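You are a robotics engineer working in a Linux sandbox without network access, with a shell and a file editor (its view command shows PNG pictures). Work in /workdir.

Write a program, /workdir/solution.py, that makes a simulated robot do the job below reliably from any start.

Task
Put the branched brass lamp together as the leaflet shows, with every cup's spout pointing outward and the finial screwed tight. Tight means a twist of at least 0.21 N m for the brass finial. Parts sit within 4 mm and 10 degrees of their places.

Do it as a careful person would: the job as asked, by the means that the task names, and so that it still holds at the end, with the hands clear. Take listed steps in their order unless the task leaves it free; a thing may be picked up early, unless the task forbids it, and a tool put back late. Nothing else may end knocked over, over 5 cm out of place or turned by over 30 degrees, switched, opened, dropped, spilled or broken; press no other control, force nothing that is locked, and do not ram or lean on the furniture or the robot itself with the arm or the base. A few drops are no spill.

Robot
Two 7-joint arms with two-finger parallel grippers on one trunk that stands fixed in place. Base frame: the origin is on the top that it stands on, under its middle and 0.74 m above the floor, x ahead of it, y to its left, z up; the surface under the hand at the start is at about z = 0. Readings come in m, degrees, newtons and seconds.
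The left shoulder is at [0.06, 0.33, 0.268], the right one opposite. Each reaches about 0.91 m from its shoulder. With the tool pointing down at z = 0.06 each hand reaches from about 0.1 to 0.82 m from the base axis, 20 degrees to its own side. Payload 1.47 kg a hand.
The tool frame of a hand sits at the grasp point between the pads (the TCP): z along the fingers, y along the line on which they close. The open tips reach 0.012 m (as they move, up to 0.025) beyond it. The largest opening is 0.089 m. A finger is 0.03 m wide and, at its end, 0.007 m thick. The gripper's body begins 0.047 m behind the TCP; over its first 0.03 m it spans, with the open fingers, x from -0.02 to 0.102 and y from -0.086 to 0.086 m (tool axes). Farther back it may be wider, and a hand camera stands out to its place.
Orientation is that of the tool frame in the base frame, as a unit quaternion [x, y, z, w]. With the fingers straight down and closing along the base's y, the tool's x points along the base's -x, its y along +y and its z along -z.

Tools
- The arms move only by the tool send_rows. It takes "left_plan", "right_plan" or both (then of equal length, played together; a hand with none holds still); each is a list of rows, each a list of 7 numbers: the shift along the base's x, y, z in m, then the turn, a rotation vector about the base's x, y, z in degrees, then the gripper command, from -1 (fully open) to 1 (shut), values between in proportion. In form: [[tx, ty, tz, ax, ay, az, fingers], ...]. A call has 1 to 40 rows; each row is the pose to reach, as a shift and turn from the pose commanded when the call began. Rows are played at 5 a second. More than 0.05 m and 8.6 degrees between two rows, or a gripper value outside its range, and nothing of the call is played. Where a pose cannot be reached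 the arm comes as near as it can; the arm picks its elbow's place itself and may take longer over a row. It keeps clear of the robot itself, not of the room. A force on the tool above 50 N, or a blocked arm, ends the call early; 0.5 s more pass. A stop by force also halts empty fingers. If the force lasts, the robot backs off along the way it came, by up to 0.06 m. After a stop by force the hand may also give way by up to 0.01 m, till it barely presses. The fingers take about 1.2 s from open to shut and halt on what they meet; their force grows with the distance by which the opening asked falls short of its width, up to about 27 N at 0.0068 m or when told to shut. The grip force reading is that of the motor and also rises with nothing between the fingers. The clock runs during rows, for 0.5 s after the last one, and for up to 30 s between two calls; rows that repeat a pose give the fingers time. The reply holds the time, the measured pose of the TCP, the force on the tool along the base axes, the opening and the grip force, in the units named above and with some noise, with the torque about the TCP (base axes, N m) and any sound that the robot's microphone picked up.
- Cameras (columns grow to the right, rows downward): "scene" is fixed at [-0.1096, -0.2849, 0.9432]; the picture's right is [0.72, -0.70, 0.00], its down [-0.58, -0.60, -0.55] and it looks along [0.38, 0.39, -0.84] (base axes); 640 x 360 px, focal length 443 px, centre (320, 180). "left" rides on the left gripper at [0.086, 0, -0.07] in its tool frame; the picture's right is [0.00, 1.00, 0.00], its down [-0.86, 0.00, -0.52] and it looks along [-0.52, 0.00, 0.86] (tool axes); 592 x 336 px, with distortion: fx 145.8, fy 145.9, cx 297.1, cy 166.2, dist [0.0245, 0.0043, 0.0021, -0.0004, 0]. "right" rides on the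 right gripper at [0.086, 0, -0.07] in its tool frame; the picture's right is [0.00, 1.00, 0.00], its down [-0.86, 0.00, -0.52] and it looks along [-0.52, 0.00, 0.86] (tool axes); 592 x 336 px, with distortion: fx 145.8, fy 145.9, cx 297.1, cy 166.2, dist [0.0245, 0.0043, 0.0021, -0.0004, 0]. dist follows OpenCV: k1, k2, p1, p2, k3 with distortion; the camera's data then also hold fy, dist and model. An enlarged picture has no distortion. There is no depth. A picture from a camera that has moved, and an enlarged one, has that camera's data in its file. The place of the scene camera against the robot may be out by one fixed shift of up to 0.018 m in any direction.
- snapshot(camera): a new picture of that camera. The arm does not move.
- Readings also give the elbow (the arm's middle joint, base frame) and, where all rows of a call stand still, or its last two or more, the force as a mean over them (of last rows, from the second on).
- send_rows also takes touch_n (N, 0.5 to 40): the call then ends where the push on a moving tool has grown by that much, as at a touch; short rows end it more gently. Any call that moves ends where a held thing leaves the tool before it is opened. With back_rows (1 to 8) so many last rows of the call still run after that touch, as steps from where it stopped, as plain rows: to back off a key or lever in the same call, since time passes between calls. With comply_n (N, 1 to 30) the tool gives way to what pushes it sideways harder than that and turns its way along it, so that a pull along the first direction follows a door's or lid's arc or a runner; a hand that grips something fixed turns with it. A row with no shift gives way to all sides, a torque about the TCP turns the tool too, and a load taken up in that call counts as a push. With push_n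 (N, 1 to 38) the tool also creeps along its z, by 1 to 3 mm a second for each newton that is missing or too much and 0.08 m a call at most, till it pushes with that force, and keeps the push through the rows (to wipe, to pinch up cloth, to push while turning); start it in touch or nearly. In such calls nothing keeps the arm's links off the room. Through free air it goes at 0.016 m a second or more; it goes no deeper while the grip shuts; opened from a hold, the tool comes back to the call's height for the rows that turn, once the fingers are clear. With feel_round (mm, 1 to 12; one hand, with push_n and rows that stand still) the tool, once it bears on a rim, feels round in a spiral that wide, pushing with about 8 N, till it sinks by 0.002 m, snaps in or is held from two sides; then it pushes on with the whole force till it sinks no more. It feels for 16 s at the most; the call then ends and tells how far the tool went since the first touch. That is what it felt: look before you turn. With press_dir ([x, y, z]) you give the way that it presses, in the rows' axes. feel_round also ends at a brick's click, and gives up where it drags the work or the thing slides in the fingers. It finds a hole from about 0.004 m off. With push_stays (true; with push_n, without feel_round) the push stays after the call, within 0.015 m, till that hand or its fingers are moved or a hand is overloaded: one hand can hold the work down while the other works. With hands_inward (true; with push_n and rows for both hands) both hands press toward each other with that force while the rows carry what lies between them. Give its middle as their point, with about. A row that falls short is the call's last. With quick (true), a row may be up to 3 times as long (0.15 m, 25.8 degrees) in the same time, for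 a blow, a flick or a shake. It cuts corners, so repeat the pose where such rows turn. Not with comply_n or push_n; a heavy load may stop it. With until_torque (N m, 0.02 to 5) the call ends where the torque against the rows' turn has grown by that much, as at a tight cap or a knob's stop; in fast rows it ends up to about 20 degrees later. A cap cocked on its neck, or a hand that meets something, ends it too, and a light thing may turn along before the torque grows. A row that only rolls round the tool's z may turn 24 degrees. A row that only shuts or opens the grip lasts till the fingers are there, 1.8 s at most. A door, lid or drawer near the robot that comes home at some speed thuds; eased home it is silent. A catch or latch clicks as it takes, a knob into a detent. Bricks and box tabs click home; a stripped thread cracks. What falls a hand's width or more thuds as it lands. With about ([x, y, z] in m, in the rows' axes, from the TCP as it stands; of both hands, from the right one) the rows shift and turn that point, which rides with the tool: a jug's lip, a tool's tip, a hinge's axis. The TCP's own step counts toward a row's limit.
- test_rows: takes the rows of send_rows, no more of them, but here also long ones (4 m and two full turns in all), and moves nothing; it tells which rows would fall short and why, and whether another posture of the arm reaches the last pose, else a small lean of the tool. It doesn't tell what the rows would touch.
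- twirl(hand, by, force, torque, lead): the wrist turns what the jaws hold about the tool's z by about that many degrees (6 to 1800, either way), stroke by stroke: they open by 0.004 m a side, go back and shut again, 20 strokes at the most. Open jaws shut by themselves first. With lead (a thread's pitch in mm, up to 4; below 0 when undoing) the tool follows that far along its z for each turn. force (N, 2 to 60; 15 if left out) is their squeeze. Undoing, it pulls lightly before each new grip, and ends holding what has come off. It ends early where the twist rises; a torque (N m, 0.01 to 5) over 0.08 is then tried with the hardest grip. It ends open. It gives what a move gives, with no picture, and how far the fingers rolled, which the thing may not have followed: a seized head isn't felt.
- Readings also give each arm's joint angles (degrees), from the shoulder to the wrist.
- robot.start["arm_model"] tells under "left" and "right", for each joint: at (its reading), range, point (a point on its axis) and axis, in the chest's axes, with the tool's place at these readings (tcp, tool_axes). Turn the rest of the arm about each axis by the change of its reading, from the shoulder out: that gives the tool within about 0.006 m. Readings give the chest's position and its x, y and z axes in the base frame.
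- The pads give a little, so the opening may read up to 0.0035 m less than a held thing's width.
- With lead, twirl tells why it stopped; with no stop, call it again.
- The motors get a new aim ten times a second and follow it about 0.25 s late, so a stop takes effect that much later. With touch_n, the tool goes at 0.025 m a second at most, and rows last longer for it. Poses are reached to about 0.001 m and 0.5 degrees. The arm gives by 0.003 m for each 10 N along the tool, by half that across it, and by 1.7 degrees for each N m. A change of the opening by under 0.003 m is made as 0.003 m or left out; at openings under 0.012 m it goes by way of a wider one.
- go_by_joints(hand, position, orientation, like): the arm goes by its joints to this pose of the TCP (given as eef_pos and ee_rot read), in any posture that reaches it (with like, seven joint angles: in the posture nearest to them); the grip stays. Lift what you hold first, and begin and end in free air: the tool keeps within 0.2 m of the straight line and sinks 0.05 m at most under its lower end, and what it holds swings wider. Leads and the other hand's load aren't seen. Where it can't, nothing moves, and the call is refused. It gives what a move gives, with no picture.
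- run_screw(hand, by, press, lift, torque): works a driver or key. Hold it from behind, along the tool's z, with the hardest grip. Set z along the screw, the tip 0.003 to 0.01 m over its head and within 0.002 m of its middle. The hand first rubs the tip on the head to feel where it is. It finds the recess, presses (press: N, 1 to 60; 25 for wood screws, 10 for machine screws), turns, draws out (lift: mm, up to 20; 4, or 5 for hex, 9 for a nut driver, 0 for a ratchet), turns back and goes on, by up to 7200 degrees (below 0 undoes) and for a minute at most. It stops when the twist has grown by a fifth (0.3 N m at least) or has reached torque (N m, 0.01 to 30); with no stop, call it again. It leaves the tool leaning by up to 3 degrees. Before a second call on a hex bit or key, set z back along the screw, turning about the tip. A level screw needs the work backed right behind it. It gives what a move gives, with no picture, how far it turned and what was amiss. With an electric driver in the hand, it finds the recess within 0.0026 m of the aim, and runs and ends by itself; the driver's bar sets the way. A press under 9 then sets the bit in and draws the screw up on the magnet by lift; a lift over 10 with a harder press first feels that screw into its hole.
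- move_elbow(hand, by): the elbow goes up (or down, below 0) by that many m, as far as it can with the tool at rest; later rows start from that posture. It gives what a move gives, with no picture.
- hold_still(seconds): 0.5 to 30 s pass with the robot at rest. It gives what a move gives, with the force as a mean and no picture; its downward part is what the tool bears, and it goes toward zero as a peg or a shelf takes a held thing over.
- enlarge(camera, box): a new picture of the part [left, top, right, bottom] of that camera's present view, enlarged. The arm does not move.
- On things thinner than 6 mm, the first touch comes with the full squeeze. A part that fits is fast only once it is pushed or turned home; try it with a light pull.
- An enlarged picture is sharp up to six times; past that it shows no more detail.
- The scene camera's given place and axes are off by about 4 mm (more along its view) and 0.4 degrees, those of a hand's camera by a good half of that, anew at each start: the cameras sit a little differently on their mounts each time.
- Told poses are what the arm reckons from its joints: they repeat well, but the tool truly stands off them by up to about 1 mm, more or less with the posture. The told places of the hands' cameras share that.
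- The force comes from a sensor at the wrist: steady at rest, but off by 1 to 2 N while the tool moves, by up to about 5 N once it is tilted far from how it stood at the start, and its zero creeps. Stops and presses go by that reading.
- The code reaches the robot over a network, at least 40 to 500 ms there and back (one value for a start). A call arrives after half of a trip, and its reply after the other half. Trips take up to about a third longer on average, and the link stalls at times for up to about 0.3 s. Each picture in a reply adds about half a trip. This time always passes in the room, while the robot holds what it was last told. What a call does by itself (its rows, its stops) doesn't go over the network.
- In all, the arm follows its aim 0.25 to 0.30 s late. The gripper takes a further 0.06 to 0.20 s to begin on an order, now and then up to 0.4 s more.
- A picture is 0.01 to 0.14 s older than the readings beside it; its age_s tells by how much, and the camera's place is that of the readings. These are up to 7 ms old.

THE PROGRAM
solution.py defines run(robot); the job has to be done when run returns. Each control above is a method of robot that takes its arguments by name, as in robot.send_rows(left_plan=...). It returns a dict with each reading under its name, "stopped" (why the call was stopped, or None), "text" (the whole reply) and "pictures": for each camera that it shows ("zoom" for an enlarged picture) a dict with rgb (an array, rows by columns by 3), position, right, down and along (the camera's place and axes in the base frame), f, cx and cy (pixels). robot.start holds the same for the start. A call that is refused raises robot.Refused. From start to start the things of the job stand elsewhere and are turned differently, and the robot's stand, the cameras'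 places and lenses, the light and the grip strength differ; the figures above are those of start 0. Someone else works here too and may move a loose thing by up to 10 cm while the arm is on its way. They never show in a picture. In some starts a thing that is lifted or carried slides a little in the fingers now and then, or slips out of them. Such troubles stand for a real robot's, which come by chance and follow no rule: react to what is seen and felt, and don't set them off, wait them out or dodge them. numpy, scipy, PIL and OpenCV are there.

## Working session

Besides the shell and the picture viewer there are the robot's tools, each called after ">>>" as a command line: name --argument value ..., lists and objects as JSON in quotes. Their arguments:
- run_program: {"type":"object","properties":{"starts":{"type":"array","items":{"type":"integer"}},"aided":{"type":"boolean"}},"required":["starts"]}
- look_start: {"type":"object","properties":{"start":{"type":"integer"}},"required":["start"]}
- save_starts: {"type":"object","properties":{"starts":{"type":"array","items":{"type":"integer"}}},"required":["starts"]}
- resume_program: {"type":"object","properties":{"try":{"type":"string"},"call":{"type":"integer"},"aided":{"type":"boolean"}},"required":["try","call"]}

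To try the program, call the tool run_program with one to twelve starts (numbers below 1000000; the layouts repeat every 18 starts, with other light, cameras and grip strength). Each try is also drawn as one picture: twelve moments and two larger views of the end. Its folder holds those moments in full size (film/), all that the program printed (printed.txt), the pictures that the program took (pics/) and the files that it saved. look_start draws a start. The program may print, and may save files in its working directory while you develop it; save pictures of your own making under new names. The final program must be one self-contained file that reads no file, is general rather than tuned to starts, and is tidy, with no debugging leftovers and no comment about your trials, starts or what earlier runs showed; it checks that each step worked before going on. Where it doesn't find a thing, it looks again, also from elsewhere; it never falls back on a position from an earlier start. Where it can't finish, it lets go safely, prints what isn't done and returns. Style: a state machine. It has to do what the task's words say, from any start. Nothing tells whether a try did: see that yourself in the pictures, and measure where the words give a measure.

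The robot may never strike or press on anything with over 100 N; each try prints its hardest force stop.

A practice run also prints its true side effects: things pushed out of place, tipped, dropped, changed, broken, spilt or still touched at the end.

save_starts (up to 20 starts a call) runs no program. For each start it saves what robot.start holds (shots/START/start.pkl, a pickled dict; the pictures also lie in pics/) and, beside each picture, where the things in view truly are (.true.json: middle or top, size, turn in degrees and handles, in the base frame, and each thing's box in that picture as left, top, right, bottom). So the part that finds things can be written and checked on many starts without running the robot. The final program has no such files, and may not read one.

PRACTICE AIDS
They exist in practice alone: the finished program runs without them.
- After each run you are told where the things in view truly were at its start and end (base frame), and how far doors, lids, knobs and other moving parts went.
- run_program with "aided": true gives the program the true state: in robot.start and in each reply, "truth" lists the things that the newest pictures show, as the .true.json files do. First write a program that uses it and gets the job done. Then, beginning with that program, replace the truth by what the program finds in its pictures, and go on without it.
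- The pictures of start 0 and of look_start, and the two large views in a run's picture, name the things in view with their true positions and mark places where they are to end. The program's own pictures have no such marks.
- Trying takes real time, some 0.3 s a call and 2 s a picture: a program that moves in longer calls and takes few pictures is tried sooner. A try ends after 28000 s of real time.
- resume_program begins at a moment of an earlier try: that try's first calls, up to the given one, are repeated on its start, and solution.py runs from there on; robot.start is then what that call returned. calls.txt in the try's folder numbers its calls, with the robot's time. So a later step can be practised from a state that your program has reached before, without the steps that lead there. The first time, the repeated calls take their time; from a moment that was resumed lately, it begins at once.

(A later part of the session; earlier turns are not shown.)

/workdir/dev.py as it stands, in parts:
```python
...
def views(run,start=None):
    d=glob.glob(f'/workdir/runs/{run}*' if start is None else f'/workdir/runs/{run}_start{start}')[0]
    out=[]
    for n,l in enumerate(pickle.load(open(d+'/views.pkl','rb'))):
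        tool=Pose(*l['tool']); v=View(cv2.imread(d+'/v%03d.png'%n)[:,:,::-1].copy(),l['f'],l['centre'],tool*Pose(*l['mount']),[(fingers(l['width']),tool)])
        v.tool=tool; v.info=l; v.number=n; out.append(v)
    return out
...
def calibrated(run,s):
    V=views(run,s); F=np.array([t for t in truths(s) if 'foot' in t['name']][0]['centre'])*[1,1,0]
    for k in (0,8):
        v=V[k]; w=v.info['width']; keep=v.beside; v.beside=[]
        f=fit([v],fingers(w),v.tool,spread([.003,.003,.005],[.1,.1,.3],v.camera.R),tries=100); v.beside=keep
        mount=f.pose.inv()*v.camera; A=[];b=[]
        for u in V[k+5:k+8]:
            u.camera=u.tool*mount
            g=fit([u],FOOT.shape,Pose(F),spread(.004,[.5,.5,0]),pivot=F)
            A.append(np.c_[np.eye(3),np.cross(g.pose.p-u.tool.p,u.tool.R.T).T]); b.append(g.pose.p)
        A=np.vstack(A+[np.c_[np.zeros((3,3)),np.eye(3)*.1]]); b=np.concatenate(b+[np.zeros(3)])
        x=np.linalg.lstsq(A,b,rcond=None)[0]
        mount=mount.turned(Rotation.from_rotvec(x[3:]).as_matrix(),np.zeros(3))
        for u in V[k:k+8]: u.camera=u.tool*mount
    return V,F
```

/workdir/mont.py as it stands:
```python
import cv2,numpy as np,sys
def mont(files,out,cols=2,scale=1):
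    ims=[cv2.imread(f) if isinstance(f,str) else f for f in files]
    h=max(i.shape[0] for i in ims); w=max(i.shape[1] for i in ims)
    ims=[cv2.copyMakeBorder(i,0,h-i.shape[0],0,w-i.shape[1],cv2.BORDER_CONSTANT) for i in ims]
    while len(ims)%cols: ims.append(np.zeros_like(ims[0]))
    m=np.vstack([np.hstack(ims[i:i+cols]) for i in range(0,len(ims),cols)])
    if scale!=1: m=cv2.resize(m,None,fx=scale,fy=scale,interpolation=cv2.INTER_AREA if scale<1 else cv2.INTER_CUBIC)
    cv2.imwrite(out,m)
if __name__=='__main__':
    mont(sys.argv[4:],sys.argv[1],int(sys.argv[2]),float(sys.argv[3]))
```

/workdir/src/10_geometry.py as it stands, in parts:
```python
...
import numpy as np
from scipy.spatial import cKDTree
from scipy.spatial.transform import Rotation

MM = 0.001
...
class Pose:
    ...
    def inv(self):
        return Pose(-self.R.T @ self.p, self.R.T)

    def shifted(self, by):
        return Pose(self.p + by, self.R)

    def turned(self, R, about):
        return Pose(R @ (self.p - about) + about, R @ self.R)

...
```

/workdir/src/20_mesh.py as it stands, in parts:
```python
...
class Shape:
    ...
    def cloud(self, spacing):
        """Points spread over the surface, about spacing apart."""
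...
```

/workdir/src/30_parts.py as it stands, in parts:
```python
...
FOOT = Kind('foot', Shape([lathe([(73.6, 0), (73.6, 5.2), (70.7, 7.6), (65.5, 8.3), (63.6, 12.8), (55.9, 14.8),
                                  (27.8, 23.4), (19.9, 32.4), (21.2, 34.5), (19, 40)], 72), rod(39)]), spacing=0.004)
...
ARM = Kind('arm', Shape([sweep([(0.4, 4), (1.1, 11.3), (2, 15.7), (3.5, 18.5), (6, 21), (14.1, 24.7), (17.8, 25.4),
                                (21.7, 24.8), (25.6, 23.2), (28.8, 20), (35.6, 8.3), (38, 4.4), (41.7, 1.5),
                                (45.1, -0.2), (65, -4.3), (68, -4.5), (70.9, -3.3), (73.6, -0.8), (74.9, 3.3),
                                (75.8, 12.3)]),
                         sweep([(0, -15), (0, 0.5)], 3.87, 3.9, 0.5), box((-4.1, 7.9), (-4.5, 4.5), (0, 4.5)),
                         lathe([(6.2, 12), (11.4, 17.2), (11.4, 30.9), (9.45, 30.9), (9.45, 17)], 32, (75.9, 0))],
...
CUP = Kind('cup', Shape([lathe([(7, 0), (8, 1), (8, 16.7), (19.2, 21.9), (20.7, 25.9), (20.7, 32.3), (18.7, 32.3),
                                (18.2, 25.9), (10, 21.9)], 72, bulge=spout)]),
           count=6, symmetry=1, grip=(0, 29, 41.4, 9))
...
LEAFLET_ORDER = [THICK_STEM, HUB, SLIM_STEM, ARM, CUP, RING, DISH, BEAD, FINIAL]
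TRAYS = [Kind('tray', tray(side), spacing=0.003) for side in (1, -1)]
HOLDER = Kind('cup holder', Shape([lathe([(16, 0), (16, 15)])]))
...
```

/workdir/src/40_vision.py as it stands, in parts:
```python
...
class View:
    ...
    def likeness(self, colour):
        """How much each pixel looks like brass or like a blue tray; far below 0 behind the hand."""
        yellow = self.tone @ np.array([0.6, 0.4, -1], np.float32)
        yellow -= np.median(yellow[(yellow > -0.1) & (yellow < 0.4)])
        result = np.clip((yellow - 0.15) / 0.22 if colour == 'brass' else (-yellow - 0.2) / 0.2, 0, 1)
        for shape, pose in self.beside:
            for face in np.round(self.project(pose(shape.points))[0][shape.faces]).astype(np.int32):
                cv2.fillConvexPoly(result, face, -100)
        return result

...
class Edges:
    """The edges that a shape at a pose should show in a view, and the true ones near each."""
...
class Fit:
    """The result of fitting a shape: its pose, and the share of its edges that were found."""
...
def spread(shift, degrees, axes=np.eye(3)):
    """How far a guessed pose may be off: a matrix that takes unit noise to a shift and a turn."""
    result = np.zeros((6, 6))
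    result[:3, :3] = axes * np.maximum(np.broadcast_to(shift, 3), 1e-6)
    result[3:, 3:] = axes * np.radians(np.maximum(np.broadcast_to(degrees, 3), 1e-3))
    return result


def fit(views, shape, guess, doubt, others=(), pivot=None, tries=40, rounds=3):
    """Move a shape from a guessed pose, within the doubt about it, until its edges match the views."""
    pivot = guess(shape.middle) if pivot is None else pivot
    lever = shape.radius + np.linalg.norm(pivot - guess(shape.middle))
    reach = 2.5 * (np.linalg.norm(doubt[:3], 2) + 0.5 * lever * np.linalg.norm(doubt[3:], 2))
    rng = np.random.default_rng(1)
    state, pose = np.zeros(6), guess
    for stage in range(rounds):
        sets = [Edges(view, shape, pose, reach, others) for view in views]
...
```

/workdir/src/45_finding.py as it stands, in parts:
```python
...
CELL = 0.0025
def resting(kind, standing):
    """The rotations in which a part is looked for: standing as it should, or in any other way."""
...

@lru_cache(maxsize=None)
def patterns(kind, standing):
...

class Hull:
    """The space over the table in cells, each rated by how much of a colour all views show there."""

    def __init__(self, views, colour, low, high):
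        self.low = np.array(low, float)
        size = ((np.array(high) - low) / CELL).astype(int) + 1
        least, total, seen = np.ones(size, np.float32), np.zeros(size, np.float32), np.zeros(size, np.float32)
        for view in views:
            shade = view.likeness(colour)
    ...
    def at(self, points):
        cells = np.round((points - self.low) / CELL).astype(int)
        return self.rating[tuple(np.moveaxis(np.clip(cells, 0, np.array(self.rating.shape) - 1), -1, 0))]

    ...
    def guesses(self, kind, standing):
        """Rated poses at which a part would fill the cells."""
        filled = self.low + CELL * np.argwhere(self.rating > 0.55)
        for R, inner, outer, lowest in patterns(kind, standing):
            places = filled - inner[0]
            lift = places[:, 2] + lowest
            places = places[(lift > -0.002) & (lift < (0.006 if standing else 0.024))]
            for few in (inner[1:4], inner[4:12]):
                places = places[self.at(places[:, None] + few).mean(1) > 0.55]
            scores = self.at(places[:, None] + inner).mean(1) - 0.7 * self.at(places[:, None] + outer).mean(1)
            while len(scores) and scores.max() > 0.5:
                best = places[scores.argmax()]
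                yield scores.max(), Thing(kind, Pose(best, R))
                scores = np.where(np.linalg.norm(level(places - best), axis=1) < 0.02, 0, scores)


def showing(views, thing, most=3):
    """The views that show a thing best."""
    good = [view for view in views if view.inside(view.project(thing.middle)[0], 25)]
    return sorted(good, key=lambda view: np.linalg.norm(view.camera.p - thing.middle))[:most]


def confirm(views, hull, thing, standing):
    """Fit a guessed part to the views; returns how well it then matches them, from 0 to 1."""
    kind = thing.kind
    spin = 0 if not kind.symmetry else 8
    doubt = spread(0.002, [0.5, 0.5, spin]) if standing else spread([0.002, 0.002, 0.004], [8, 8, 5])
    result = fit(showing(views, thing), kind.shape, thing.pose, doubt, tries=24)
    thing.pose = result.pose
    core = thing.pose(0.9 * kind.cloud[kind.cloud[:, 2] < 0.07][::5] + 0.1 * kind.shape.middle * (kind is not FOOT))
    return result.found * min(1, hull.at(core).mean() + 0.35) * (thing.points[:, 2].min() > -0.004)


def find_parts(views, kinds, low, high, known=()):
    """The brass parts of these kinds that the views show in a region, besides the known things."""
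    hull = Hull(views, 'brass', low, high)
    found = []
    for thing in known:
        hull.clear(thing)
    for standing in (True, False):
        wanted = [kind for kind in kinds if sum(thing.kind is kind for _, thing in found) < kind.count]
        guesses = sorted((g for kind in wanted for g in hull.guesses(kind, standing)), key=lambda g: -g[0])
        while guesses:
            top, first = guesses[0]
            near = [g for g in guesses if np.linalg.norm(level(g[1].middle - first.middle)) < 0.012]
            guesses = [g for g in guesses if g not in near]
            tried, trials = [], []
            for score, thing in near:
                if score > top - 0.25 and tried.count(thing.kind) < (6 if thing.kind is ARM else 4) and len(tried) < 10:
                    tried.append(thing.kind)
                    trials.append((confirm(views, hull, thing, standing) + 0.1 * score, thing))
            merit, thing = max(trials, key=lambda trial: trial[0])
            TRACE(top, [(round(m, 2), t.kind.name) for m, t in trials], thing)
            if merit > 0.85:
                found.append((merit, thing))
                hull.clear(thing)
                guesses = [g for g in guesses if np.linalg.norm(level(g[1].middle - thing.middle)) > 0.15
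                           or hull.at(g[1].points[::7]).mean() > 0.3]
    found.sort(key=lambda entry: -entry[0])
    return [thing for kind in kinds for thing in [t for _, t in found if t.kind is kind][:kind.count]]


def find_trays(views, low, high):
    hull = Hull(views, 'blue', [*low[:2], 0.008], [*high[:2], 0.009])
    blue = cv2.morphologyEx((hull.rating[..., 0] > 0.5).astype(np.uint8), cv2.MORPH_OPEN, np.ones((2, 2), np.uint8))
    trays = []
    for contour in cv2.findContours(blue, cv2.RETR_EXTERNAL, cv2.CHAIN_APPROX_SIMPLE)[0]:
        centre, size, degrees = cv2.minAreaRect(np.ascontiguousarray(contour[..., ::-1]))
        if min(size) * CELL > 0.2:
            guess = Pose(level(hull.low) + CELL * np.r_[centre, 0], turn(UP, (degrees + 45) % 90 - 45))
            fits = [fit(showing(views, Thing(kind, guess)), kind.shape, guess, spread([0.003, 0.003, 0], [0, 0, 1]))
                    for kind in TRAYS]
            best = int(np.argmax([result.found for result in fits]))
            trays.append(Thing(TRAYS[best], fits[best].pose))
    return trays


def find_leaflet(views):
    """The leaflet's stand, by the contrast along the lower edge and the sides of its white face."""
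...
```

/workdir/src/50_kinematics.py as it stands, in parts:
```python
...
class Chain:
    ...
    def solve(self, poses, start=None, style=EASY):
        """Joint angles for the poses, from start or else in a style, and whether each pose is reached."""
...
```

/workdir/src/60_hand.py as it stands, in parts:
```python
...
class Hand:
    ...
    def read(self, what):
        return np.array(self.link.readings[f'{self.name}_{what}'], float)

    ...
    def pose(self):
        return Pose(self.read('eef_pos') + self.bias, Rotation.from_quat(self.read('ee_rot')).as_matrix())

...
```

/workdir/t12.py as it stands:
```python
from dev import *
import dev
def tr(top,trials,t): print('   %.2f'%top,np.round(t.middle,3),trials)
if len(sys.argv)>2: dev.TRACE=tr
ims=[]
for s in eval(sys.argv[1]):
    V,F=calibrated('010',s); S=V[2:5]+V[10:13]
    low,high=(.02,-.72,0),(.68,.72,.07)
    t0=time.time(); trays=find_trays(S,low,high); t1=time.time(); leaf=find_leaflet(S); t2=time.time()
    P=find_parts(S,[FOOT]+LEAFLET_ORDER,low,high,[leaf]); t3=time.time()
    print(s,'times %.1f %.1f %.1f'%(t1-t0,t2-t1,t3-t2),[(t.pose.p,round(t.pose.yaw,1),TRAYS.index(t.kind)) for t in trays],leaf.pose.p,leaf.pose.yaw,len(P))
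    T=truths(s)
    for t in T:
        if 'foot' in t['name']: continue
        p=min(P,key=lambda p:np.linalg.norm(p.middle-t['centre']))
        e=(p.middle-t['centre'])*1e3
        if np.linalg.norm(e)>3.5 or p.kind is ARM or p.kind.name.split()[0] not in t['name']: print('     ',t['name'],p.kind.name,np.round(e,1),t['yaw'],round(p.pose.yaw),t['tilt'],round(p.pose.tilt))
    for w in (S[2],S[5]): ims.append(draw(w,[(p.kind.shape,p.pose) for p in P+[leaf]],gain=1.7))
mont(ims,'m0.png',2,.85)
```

View /workdir/m0.png

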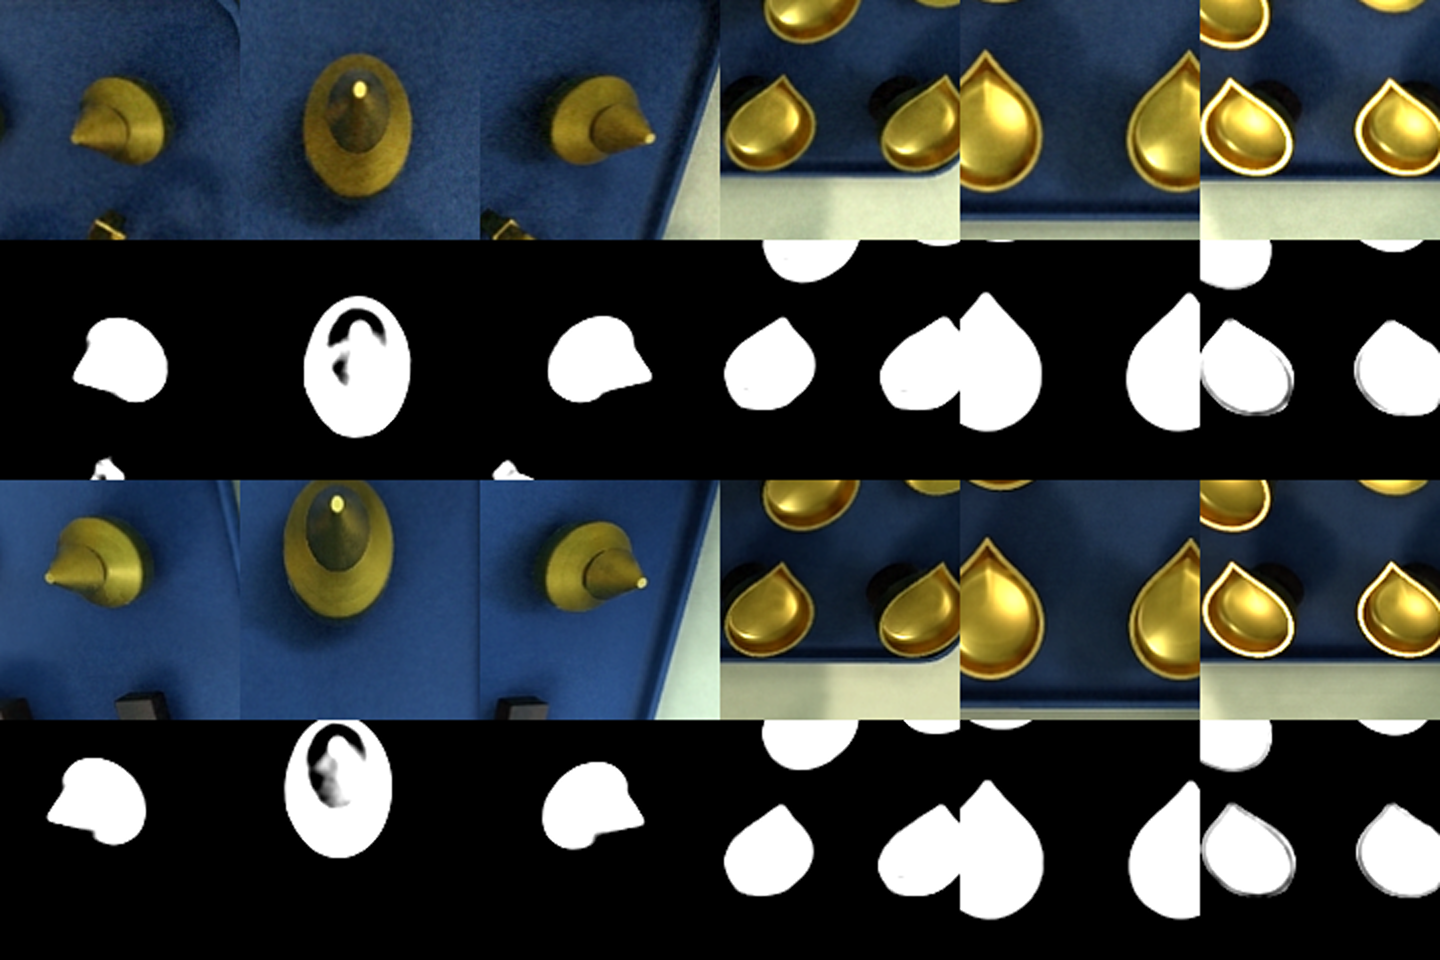

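```bash
cd /workdir; python3 - <<'E'
s=open('/workdir/src/45_finding.py').read()
a=s.index('@lru_cache'); b=s.index('class Hull')
s=s[:a]+'''def pattern(kind, R):
    """Points on top of a part that rests so, and points just beside it, which tell it from others."""
    rng = np.random.default_rng(0)
    points = kind.cloud[kind.cloud[:, 2] < 0.07] @ R.T
    plan = np.zeros((200, 200), np.uint8)
    plan[tuple(np.round(points[:, :2] / MM).astype(int).T + 100)] = 1
    plan = cv2.morphologyEx(plan, cv2.MORPH_CLOSE, np.ones((7, 7), np.uint8))
    within, apart = (cv2.distanceTransform(side, cv2.DIST_L2, 3) for side in (plan, 1 - plan))
    tree = cKDTree(points[:, :2])
    probes = []
    for zone in (within > 2, (apart > 3.5) & (apart < 6)):
        places = (rng.permutation(np.argwhere(zone))[:44] - 100) * MM
        probes.append(np.c_[places, points[tree.query(places, 5)[1], 2].max(1) - MM])
    return R, *probes, points[:, 2].min()


@lru_cache(maxsize=None)
def patterns(kind, standing):
    return [pattern(kind, R) for R in resting(kind, standing)]


'''+s[b:]
s=s.replace('''    core = thing.pose(0.9 * kind.cloud[kind.cloud[:, 2] < 0.07][::5] + 0.1 * kind.shape.middle * (kind is not FOOT))
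    return result.found * min(1, hull.at(core).mean() + 0.35) * (thing.points[:, 2].min() > -0.004)
''','''    _, inner, outer, lowest = pattern(kind, thing.pose.R)
    if thing.pose.p[2] + lowest < -0.004:
        return 0.0
    return result.found * min(1, hull.at(thing.pose.p + inner).mean() + 0.15) - 0.2 * hull.at(thing.pose.p + outer).mean()
''')
s=s.replace("confirm(views, hull, thing, standing) + 0.1 * score","float(confirm(views, hull, thing, standing))").replace("merit > 0.85","merit > 0.75")
s=s.replace("filled = self.low + CELL * np.argwhere(self.rating > 0.55)","filled = self.low + CELL * np.argwhere(self.rating > 0.45)")
s=s.replace("self.at(places[:, None] + few).mean(1) > 0.55","self.at(places[:, None] + few).mean(1) > 0.5")
open('/workdir/src/45_finding.py','w').write(s)
s=open('/workdir/src/40_vision.py').read()
s=s.replace('''(-yellow - 0.2) / 0.2, 0, 1)
''','''(-yellow - 0.2) / 0.2, 0, 1)
        result = cv2.morphologyEx(result, cv2.MORPH_CLOSE, np.ones((7, 7), np.uint8))
''')
open('/workdir/src/40_vision.py','w').write(s)
E
python3 t12.py 2, 1;  python3 t12.py 5,8,11,12,17
```

```text
   1.00 [ 0.425 -0.146  0.017] [(0.99, 'dish'), (0.89, 'dish'), (0.91, 'dish'), (0.72, 'dish')]
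   1.00 [0.327 0.331 0.019] [(0.91, 'cup'), (0.79, 'cup'), (0.75, 'cup'), (0.87, 'cup'), (0.52, 'bead'), (0.56, 'thick stem'), (0.67, 'finial')]
   1.00 [0.439 0.366 0.014] [(0.92, 'hub'), (0.61, 'hub'), (0.92, 'hub'), (0.6, 'hub'), (0.38, 'cup'), (0.37, 'cup'), (0.36, 'cup'), (0.36, 'cup')]
   0.98 [ 0.438 -0.254  0.012] [(0.83, 'bead')]
   0.97 [0.311 0.11  0.118] [(0.84, 'foot')]
   0.95 [0.436 0.27  0.03 ] [(0.57, 'cup'), (0.51, 'cup'), (0.55, 'cup'), (0.53, 'cup'), (0.56, 'ring'), (0.94, 'thick stem'), (0.54, 'slim stem'), (0.32, 'finial'), (0.32, 'bead')]
   0.94 [0.331 0.262 0.01 ] [(0.88, 'ring'), (0.0, 'cup'), (0.0, 'cup'), (0.0, 'cup'), (0.0, 'cup')]
   0.94 [ 0.26  -0.121  0.02 ] [(0.91, 'cup'), (0.86, 'cup'), (0.76, 'cup'), (0.81, 'cup'), (0.65, 'bead')]
   0.93 [ 0.438 -0.324  0.034] [(0.56, 'bead'), (0.75, 'finial'), (0.28, 'cup'), (0.0, 'cup'), (0.22, 'cup')]
   0.92 [ 0.259 -0.193  0.02 ] [(0.82, 'cup'), (0.79, 'cup'), (0.73, 'cup'), (0.79, 'cup')]
   0.90 [0.252 0.334 0.02 ] [(0.81, 'cup'), (0.82, 'cup'), (0.75, 'cup'), (0.54, 'thick stem'), (0.68, 'cup'), (0.59, 'finial')]
   0.88 [ 0.326 -0.159  0.02 ] [(0.87, 'cup'), (0.77, 'cup'), (0.7, 'cup'), (0.88, 'cup')]
   0.85 [0.438 0.455 0.035] [(0.76, 'slim stem'), (0.33, 'finial')]
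   0.83 [0.36  0.56  0.009] [(0.56, 'bead')]
   0.83 [ 0.264 -0.361  0.015] [(0.6, 'bead'), (0.27, 'cup')]
   0.80 [0.144 0.488 0.013] [(0.35, 'bead')]
   0.75 [0.253 0.259 0.02 ] [(0.61, 'cup'), (0.66, 'cup'), (0.76, 'cup'), (0.65, 'cup')]
   0.67 [ 0.269 -0.351  0.016] [(0.3, 'cup')]
   0.64 [ 0.332 -0.059  0.015] [(0.33, 'bead')]
   0.56 [0.379 0.45  0.013] [(0.48, 'bead')]
   0.89 [0.336 0.534 0.012] [(0.91, 'arm'), (0.76, 'arm'), (0.9, 'arm')]
   0.87 [0.362 0.416 0.026] [(0.96, 'arm'), (0.93, 'arm')]
   0.83 [ 0.369 -0.336  0.023] [(0.89, 'arm'), (0.89, 'arm')]
   0.80 [ 0.237 -0.335  0.015] [(0.9, 'arm'), (0.9, 'arm'), (0.84, 'arm'), (0.9, 'arm')]
   0.77 [0.187 0.491 0.019] [(0.93, 'arm'), (0.92, 'arm'), (0.92, 'arm'), (0.65, 'arm'), (0.56, 'arm')]
   0.75 [ 0.436 -0.311  0.017] [(0.36, 'finial'), (0.0, 'finial'), (0.26, 'finial'), (0.15, 'finial')]
   0.74 [ 0.427 -0.333  0.011] [(0.33, 'finial'), (0.37, 'finial'), (0.37, 'finial'), (0.43, 'finial')]
   0.74 [ 0.298 -0.041  0.019] [(0.8, 'arm'), (0.78, 'arm'), (0.79, 'arm')]
   0.71 [ 0.453 -0.324  0.016] [(0.4, 'finial')]
   0.70 [ 0.425 -0.318  0.015] [(0.41, 'finial')]
   0.65 [ 0.446 -0.336  0.013] [(0.44, 'finial')]
   0.53 [ 0.409 -0.338  0.016] [(0.0, 'arm')]
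   0.52 [ 0.407 -0.318  0.013] [(0.0, 'arm')]
2 times 0.7 3.3 8.7 [(array([ 0.3504,  0.3705, -0.    ]), 0.1, 0), (array([ 0.3496, -0.2287, -0.    ]), 0.1, 1)] [0.52  0.035 0.   ] -2.0 19
      brass oil dish dish [2.9 3.5 0.6] -90.0 36 0 1
      lamp arm arm [-0.5  1.   0.5] -25.0 -24 63 65
      lamp arm arm [-0.1  0.7  1. ] -22.0 -22 7 7
      lamp arm arm [-0.3  1.1  1.2] -127.0 -128 7 8
      lamp arm arm [ 0.3 -0.1 -0. ] -174.0 -174 11 12
      oil cup cup [-7.8 -1.3 -0. ] 0.0 -153 0 0
      lamp arm arm [-0.1  0.2  0. ] 59.0 59 15 15
5 times 0.6 3.3 13.4 [(array([ 0.351, -0.23 ,  0.   ]), 0.2, 1), (array([ 0.3459,  0.3617, -0.    ]), 2.3, 0)] [0.516 0.075 0.   ] 0.0 17
      brass oil dish dish [4.  2.6 0.4] -90.0 36 0 0
      lamp arm arm [0.9 0.7 0.3] 128.0 128 7 7
      oil cup cup [67.8 34.9  0.1] 0.0 2 0 0
      lamp arm arm [ 0.8 -0.4  1.3] 58.0 58 71 75
      oil cup cup [ 67.8 -38.1   0.1] 0.0 2 0 0
      lamp arm arm [-0.  -0.2  1. ] -92.0 -93 7 7
      lamp arm arm [-0.3 -2.3  1.5] 2.0 3 7 7
      lamp arm arm [-0.5 -0.6  0.4] -53.0 -53 7 7
8 times 0.7 3.2 11.0 [(array([ 0.3683, -0.2266, -0.    ]), 2.6, 1), (array([ 0.3478,  0.3698, -0.    ]), 0.1, 0)] [0.516 0.065 0.   ] 2.0 17
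      brass oil dish dish [4.1 2.5 0.4] -87.0 39 0 0
      lamp arm arm [69.3 54.   6. ] 117.0 105 3 10
      oil cup cup [-3.5 73.7  0.7] 3.0 5 0 0
      lamp arm arm [ 0.3 -0.   2. ] 105.0 105 10 10
      lamp arm arm [-0.3  0.1  1.2] -34.0 -34 7 8
      lamp arm arm [-1.  -0.5  2.1] 68.0 69 61 68
      lamp arm arm [-2.4  0.1  0.2] 107.0 107 7 7
11 times 0.7 3.4 10.8 [(array([ 0.3572, -0.2181,  0.    ]), 3.7, 1), (array([ 0.3409,  0.3478, -0.    ]), -2.6, 0)] [0.52  0.045 0.   ] -2.0 17
      brass oil dish dish [ 3.5  1.5 -0.2] -86.0 40 0 0
      lamp arm arm [ 0.9 -0.4  0.3] 1.0 1 94 92
      lamp arm arm [ 0.7 -0.9  1.5] -164.0 -164 19 19
      lamp arm arm [ 0.1 -0.6  0.8] 168.0 168 68 70
      oil cup cup [-68.8  31.9  -0.2] 4.0 4 0 0
      lamp arm arm [-2.3 -1.3 -0.7] 169.0 169 11 13
      lamp arm arm [-1.9 -0.4  0.5] -132.0 -132 7 7
12 times 0.6 2.7 12.3 [(array([ 0.3754, -0.2307, -0.    ]), 0.1, 1), (array([ 0.3436,  0.3559, -0.    ]), 1.3, 0)] [0.524 0.1   0.   ] 0.0 14
      slim brass stem arm [-15.9  80.9 -14. ] -88.0 122 0 11
      wide brass ring cup [-6.  68.9  5.7] -88.0 1 0 0
      brass oil dish dish [ 4.3  1.7 -0.4] -90.0 36 0 0
      lamp arm arm [ 0.2 -1.4  0.8] 75.0 75 10 9
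      oil cup cup [-1.5 74.2 -1.4] 0.0 0 0 0
      lamp arm arm [ 0.2 -0.8  0.6] -90.0 -90 0 1
      lamp arm arm [ 88.2 -74.4  21.8] -16.0 75 90 9
      oil cup cup [-68.5  39.2  -1.4] 0.0 0 0 0
      lamp arm arm [0.2 1.4 0.5] 64.0 64 71 71
      oil cup cup [-2.4  2.8 -0.9] 2.0 1 0 0
      lamp arm arm [0.1 0.9 1. ] 122.0 122 11 11
17 times 0.7 3.3 9.0 [(array([ 0.3249,  0.317 , -0.    ]), -0.1, 0), (array([ 0.3058, -0.2491, -0.    ]), -1.7, 1)] [0.468 0.02  0.   ] 0.0 16
      brass oil dish dish [3.5 2.  0. ] -92.0 34 0 1
      lamp arm arm [ 0.4 -0.1  1.2] -25.0 -25 11 11
      oil cup cup [67.4 32.9 -0.7] -2.0 -2 0 0
      lamp arm cup [190.4  29.9   1.3] -2.0 -2 7 0
      oil cup cup [ 65.4 -40.1  -0.7] -2.0 -2 0 0
      lamp arm arm [-0.6 -0.3  1.8] 168.0 168 90 93
      lamp arm arm [0.1 1.3 1.3] 75.0 75 7 8
      oil cup cup [67.2 -3.4  0.8] 0.0 1 0 0
      lamp arm arm [ 0.   1.8 -0.3] -141.0 -141 7 7
```

```bash
cd /workdir; python3 t12.py 12, 1 | head -34
```

```text
   1.00 [0.432 0.353 0.014] [(0.91, 'hub'), (0.61, 'hub'), (0.91, 'hub'), (0.91, 'hub'), (0.36, 'cup'), (0.34, 'cup'), (0.38, 'cup'), (0.37, 'cup')]
   0.99 [0.321 0.315 0.017] [(0.76, 'cup'), (0.76, 'cup'), (0.9, 'cup'), (0.75, 'cup'), (0.0, 'thick stem'), (0.53, 'bead'), (0.6, 'finial')]
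   0.99 [ 0.426 -0.148  0.016] [(0.98, 'dish'), (0.89, 'dish'), (0.9, 'dish'), (0.66, 'dish')]
   0.97 [0.255 0.245 0.016] [(0.87, 'cup'), (0.81, 'cup'), (0.78, 'cup'), (0.72, 'cup'), (0.64, 'bead')]
   0.95 [ 0.439 -0.256  0.012] [(0.87, 'bead')]
   0.95 [0.335 0.062 0.116] [(0.93, 'foot')]
   0.95 [0.431 0.258 0.03 ] [(0.42, 'cup'), (0.47, 'cup'), (0.5, 'cup'), (0.49, 'cup'), (0.78, 'thick stem'), (0.42, 'ring'), (0.48, 'slim stem'), (0.0, 'finial'), (0.38, 'bead')]
   0.92 [0.253 0.32  0.019] [(0.75, 'cup'), (0.88, 'cup'), (0.75, 'cup'), (0.82, 'cup'), (0.62, 'bead'), (0.48, 'thick stem'), (0.61, 'finial')]
   0.88 [ 0.439 -0.326  0.034] [(0.6, 'bead'), (0.63, 'finial'), (0.22, 'cup'), (0.2, 'cup'), (0.0, 'cup')]
   0.86 [0.43  0.443 0.034] [(0.7, 'slim stem'), (0.31, 'finial')]
   0.84 [ 0.259 -0.121  0.019] [(0.54, 'bead'), (0.65, 'cup'), (0.7, 'cup'), (0.85, 'cup'), (0.76, 'cup')]
   0.81 [0.297 0.542 0.009] [(0.38, 'bead')]
   0.78 [ 0.26  -0.195  0.019] [(0.56, 'cup'), (0.59, 'cup'), (0.67, 'cup'), (0.69, 'cup')]
   0.73 [0.393 0.559 0.011] [(0.46, 'bead')]
   0.65 [ 0.328 -0.16   0.019] [(0.69, 'cup'), (0.53, 'cup'), (0.53, 'cup'), (0.53, 'cup')]
   0.63 [0.315 0.17  0.012] [(0.34, 'bead')]
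   0.57 [0.339 0.243 0.008] [(0.33, 'bead')]
   0.53 [ 0.318 -0.33   0.034] [(0.3, 'finial')]
   0.91 [0.414 0.523 0.02 ] [(0.87, 'arm')]
   0.89 [0.293 0.51  0.012] [(0.93, 'arm'), (0.92, 'arm'), (0.92, 'arm'), (0.93, 'arm')]
   0.87 [0.431 0.444 0.034] [(0.55, 'slim stem'), (0.35, 'ring'), (0.37, 'ring'), (0.45, 'ring'), (0.34, 'ring'), (0.25, 'cup'), (0.35, 'finial'), (0.25, 'cup'), (0.26, 'cup'), (0.33, 'cup')]
   0.84 [ 0.315 -0.298  0.035] [(0.94, 'arm'), (0.94, 'arm')]
   0.79 [ 0.332 -0.16   0.017] [(0.36, 'ring'), (0.33, 'ring'), (0.36, 'ring'), (0.39, 'ring'), (0.34, 'cup'), (0.18, 'slim stem'), (0.31, 'cup')]
   0.78 [ 0.255 -0.193  0.027] [(0.65, 'ring'), (0.65, 'ring'), (0.47, 'finial'), (0.44, 'ring'), (0.54, 'ring'), (0.47, 'finial'), (0.47, 'finial'), (0.41, 'slim stem'), (0.45, 'finial'), (0.25, 'slim stem')]
   0.78 [ 0.245 -0.204  0.024] [(0.32, 'finial'), (0.59, 'finial'), (0.36, 'slim stem'), (0.31, 'finial'), (0.38, 'finial')]
   0.75 [0.436 0.432 0.041] [(0.34, 'finial'), (0.31, 'finial'), (0.31, 'cup'), (0.29, 'cup'), (0.38, 'finial'), (0.27, 'cup')]
   0.74 [0.437 0.456 0.045] [(0.39, 'finial'), (0.41, 'finial'), (0.25, 'slim stem'), (0.3, 'slim stem'), (0.29, 'cup'), (0.33, 'slim stem'), (0.3, 'slim stem'), (0.25, 'cup')]
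   0.73 [ 0.254 -0.37   0.026] [(0.62, 'ring'), (0.3, 'ring'), (0.6, 'ring'), (0.62, 'ring')]
   0.72 [ 0.438 -0.325  0.024] [(0.27, 'ring'), (0.32, 'finial'), (0.28, 'ring'), (0.32, 'ring'), (0.2, 'ring'), (0.22, 'cup'), (0.2, 'cup'), (0.27, 'cup'), (0.25, 'cup'), (0.29, 'finial')]
   0.71 [0.377 0.17  0.019] [(0.54, 'ring'), (0.59, 'ring'), (0.52, 'ring')]
   0.71 [0.413 0.442 0.044] [(0.32, 'finial'), (0.35, 'finial'), (0.26, 'cup'), (0.24, 'cup')]
   0.70 [ 0.265 -0.319  0.034] [(0.5, 'ring'), (0.4, 'ring'), (0.49, 'ring'), (0.33, 'ring'), (0.35, 'cup'), (0.25, 'cup'), (0.42, 'slim stem'), (0.33, 'cup')]
   0.70 [0.418 0.434 0.044] [(0.38, 'finial'), (0.27, 'finial'), (0.28, 'cup')]
   0.69 [ 0.425 -0.321  0.017] [(0.25, 'finial'), (0.23, 'cup')]
```

View /workdir/m0.png

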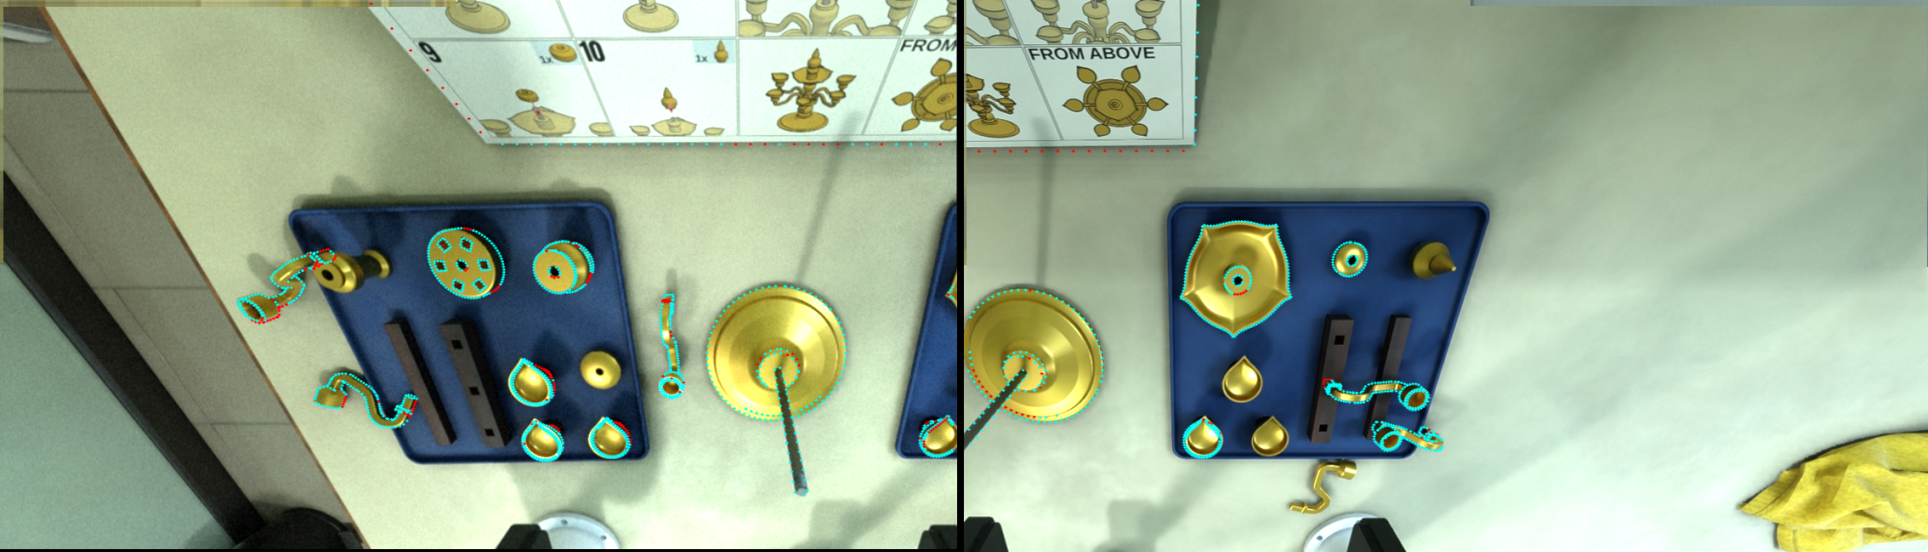

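```bash
cd /workdir; python3 - <<'E'
s=open('/workdir/src/40_vision.py').read()
a=s.index('def fit(views')
s=s[:a]+'''def fit(views, shape, guess, doubt, others=(), tries=40, slack=0.0):
    """Move a shape from a guessed pose, within the doubt about it, until its edges match the views.

    others are shapes with poses that may hide it; slack is how far the views may disagree.
    """
    pivot = guess(shape.middle)
    reach = 2.5 * (np.linalg.norm(doubt[:3], 2) + 0.5 * shape.radius * np.linalg.norm(doubt[3:], 2) + slack)
    rng = np.random.default_rng(1)
    size = 6 + 2 * len(views) * (slack > 0)
    state, pose = np.zeros(size), guess
    for stage in range(3):
        sets = [Edges(view, shape, pose, reach, others) for view in views]
        count = sum(len(s.points) for s in sets)
        if count < 12:
            return Fit(guess, 0.0, count, doubt)
        about = pivot + doubt[:3] @ state[:6]
        J = np.vstack([np.c_[s.pull, np.cross(s.points - about, s.pull)] for s in sets]) @ doubt
        if slack:
            J = np.c_[J, block_diag(*[slack * s.scale * s.normal for s in sets])]
        offset = np.vstack([s.offset for s in sets]) - (J[:, 6:] @ state[6:])[:, None]
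        strength = np.vstack([s.strength for s in sets])
        widest = max(reach * max(s.scale for s in sets) / 4, 1.5)
        starts = np.zeros((tries if stage == 0 else max(tries // 4, 1), size))
        starts[1:, :6] = rng.normal(size=(len(starts) - 1, 6))
        if stage:
            starts[1:] *= np.minimum(1, widest / np.maximum(np.sqrt((J ** 2).mean(0)), 1e-6))
        for width in np.geomspace(min(widest, 12), 1.0, 14):
            miss = offset - (starts @ J.T)[..., None]
            weight = strength * np.exp(-0.5 * (miss / width) ** 2)
            weight /= weight.sum(2, keepdims=True) + 0.15
            trust = 0.25 / width ** 2
            normal = trust * (J.T * weight.sum(2)[:, None]) @ J + np.eye(size)
            force = trust * (weight * miss).sum(2) @ J - (state + starts)
            starts += np.linalg.solve(normal, force[..., None])[..., 0]
        miss = offset - (starts @ J.T)[..., None]
        match = (strength * np.exp(-0.5 * (miss / 1.3) ** 2)).max(2)
        best = np.argmax(match.sum(1) - ((state + starts) ** 2).sum(1))
        state = state + starts[best]
        step = doubt @ state[:6]
        pose = guess.turned(Rotation.from_rotvec(step[3:]).as_matrix(), pivot).shifted(step[:3])
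        reach = max(reach / 3, 0.0012 + 2 * slack)
    left = doubt @ np.linalg.cholesky(np.linalg.inv(normal[best])[:6, :6])
    return Fit(pose, float((match[best] > 0.2).mean()), count, left)


'''
s=s.replace('''        result = cv2.morphologyEx(result, cv2.MORPH_CLOSE, np.ones((7, 7), np.uint8))
''','''        result = cv2.morphologyEx(result, cv2.MORPH_CLOSE, np.ones((7, 7), np.uint8))
''')
open('/workdir/src/40_vision.py','w').write(s)
s=open('/workdir/src/10_geometry.py').read()
s=s.replace('from scipy.spatial import cKDTree\n','from scipy.linalg import block_diag\nfrom scipy.spatial import cKDTree\n')
open('/workdir/src/10_geometry.py','w').write(s)
s=open('/workdir/src/45_finding.py').read()
s=s.replace('''    result = fit(showing(views, thing), kind.shape, thing.pose, doubt, tries=24)
''','''    holder = [(HOLDER.shape, thing.pose)] * (kind is CUP and standing)
    result = fit(showing(views, thing), kind.shape, thing.pose, doubt, holder, tries=16, slack=0.0008)
''')
s=s.replace("spread([0.003, 0.003, 0], [0, 0, 1]))\n                    for kind in TRAYS]","spread([0.003, 0.003, 0], [0, 0, 1]),\n                        slack=0.0008) for kind in TRAYS]")
s=s.replace("    return sorted(good, key=lambda view: np.linalg.norm(view.camera.p - thing.middle))[:most]","    return sorted(good, key=lambda view: np.linalg.norm(view.camera.p - thing.middle))[:most]")
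open('/workdir/src/45_finding.py','w').write(s)
s=open('/workdir/dev.py').read()
s=s.replace(",pivot=F)",")")
open('/workdir/dev.py','w').write(s)
s=open('/workdir/t12.py').read()
s=s.replace("""    t0=time.time(); trays=find_trays(S,low,high); t1=time.time(); leaf=find_leaflet(S); t2=time.time()
    P=find_parts(S,[FOOT]+LEAFLET_ORDER,low,high,[leaf]); t3=time.time()""","""    t0=time.time(); trays=find_trays(S[:3],(.02,-.1,0),high)+find_trays(S[3:],low,(.68,.1,.07)); t1=time.time(); leaf=find_leaflet(S[2::3]); t2=time.time()
    P=find_parts(S[:3],[FOOT]+LEAFLET_ORDER,(.02,-.12,0),high,[leaf]); P+=find_parts(S[3:],[FOOT]+LEAFLET_ORDER,low,(.68,.12,.07),[leaf]+P); t3=time.time()""")
s=s.replace("if np.linalg.norm(e)>3.5 or p.kind is ARM or","if np.linalg.norm(e)>5.5 or")
open('/workdir/t12.py','w').write(s)
E
python3 t12.py 2,5,8 & python3 t12.py 11,12,17; wait
```

```text
11 times 0.8 1.1 13.1 [(array([ 0.3404,  0.3475, -0.    ]), -2.6, 0), (array([ 0.3482, -0.2186, -0.    ]), 3.8, 1)] [0.52  0.045 0.   ] -2.0 19
      brass oil dish dish [ 5.3 -1.  -2.6] -86.0 40 0 0
      oil cup cup [-6.9 -3.8 -0.3] 4.0 -144 0 0
12 times 0.7 1.2 14.6 [(array([ 0.343 ,  0.3563, -0.    ]), 1.4, 0), (array([ 0.3505, -0.2307, -0.    ]), 0.0, 1)] [0.524 0.1   0.   ] 0.0 19
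      brass oil dish dish [1.2 6.5 0.2] -90.0 36 0 0
17 times 0.8 1.1 16.3 [(array([ 0.3152,  0.3172, -0.    ]), -0.1, 0), (array([ 0.3051, -0.249 , -0.    ]), -1.7, 1)] [0.468 0.02  0.   ] 0.0 19
      lamp arm cup [123.   -3.5   0.5] -2.0 -3 7 0
2 times 0.7 1.4 12.8 [(array([ 0.3497,  0.3704, -0.    ]), 0.1, 0), (array([ 0.3491, -0.2285, -0.    ]), 0.1, 1)] [0.52  0.035 0.   ] 0.0 20
      brass oil dish dish [4.6 5.1 0.3] -90.0 36 0 0
      oil cup cup [-6.5  0.3 -0.1] 0.0 -162 0 0
      lamp arm bead [18.6 34.3  1. ] 59.0 -115 15 89
5 times 0.7 1.2 21.0 [(array([ 0.3452,  0.3613, -0.    ]), 2.3, 0), (array([ 0.3508, -0.2298,  0.    ]), 0.2, 1)] [0.516 0.07  0.   ] 0.0 18
      lamp arm bead [ 20.6 -28.9   7.8] -53.0 -153 7 96
8 times 0.8 1.2 12.2 [(array([ 0.3471,  0.3697, -0.    ]), 0.1, 0), (array([ 0.3582, -0.2268, -0.    ]), 2.5, 1)] [0.516 0.065 0.   ] 2.0 18
      lamp arm slim stem [-69.1   3.1  15.4] 107.0 0 7 0
```

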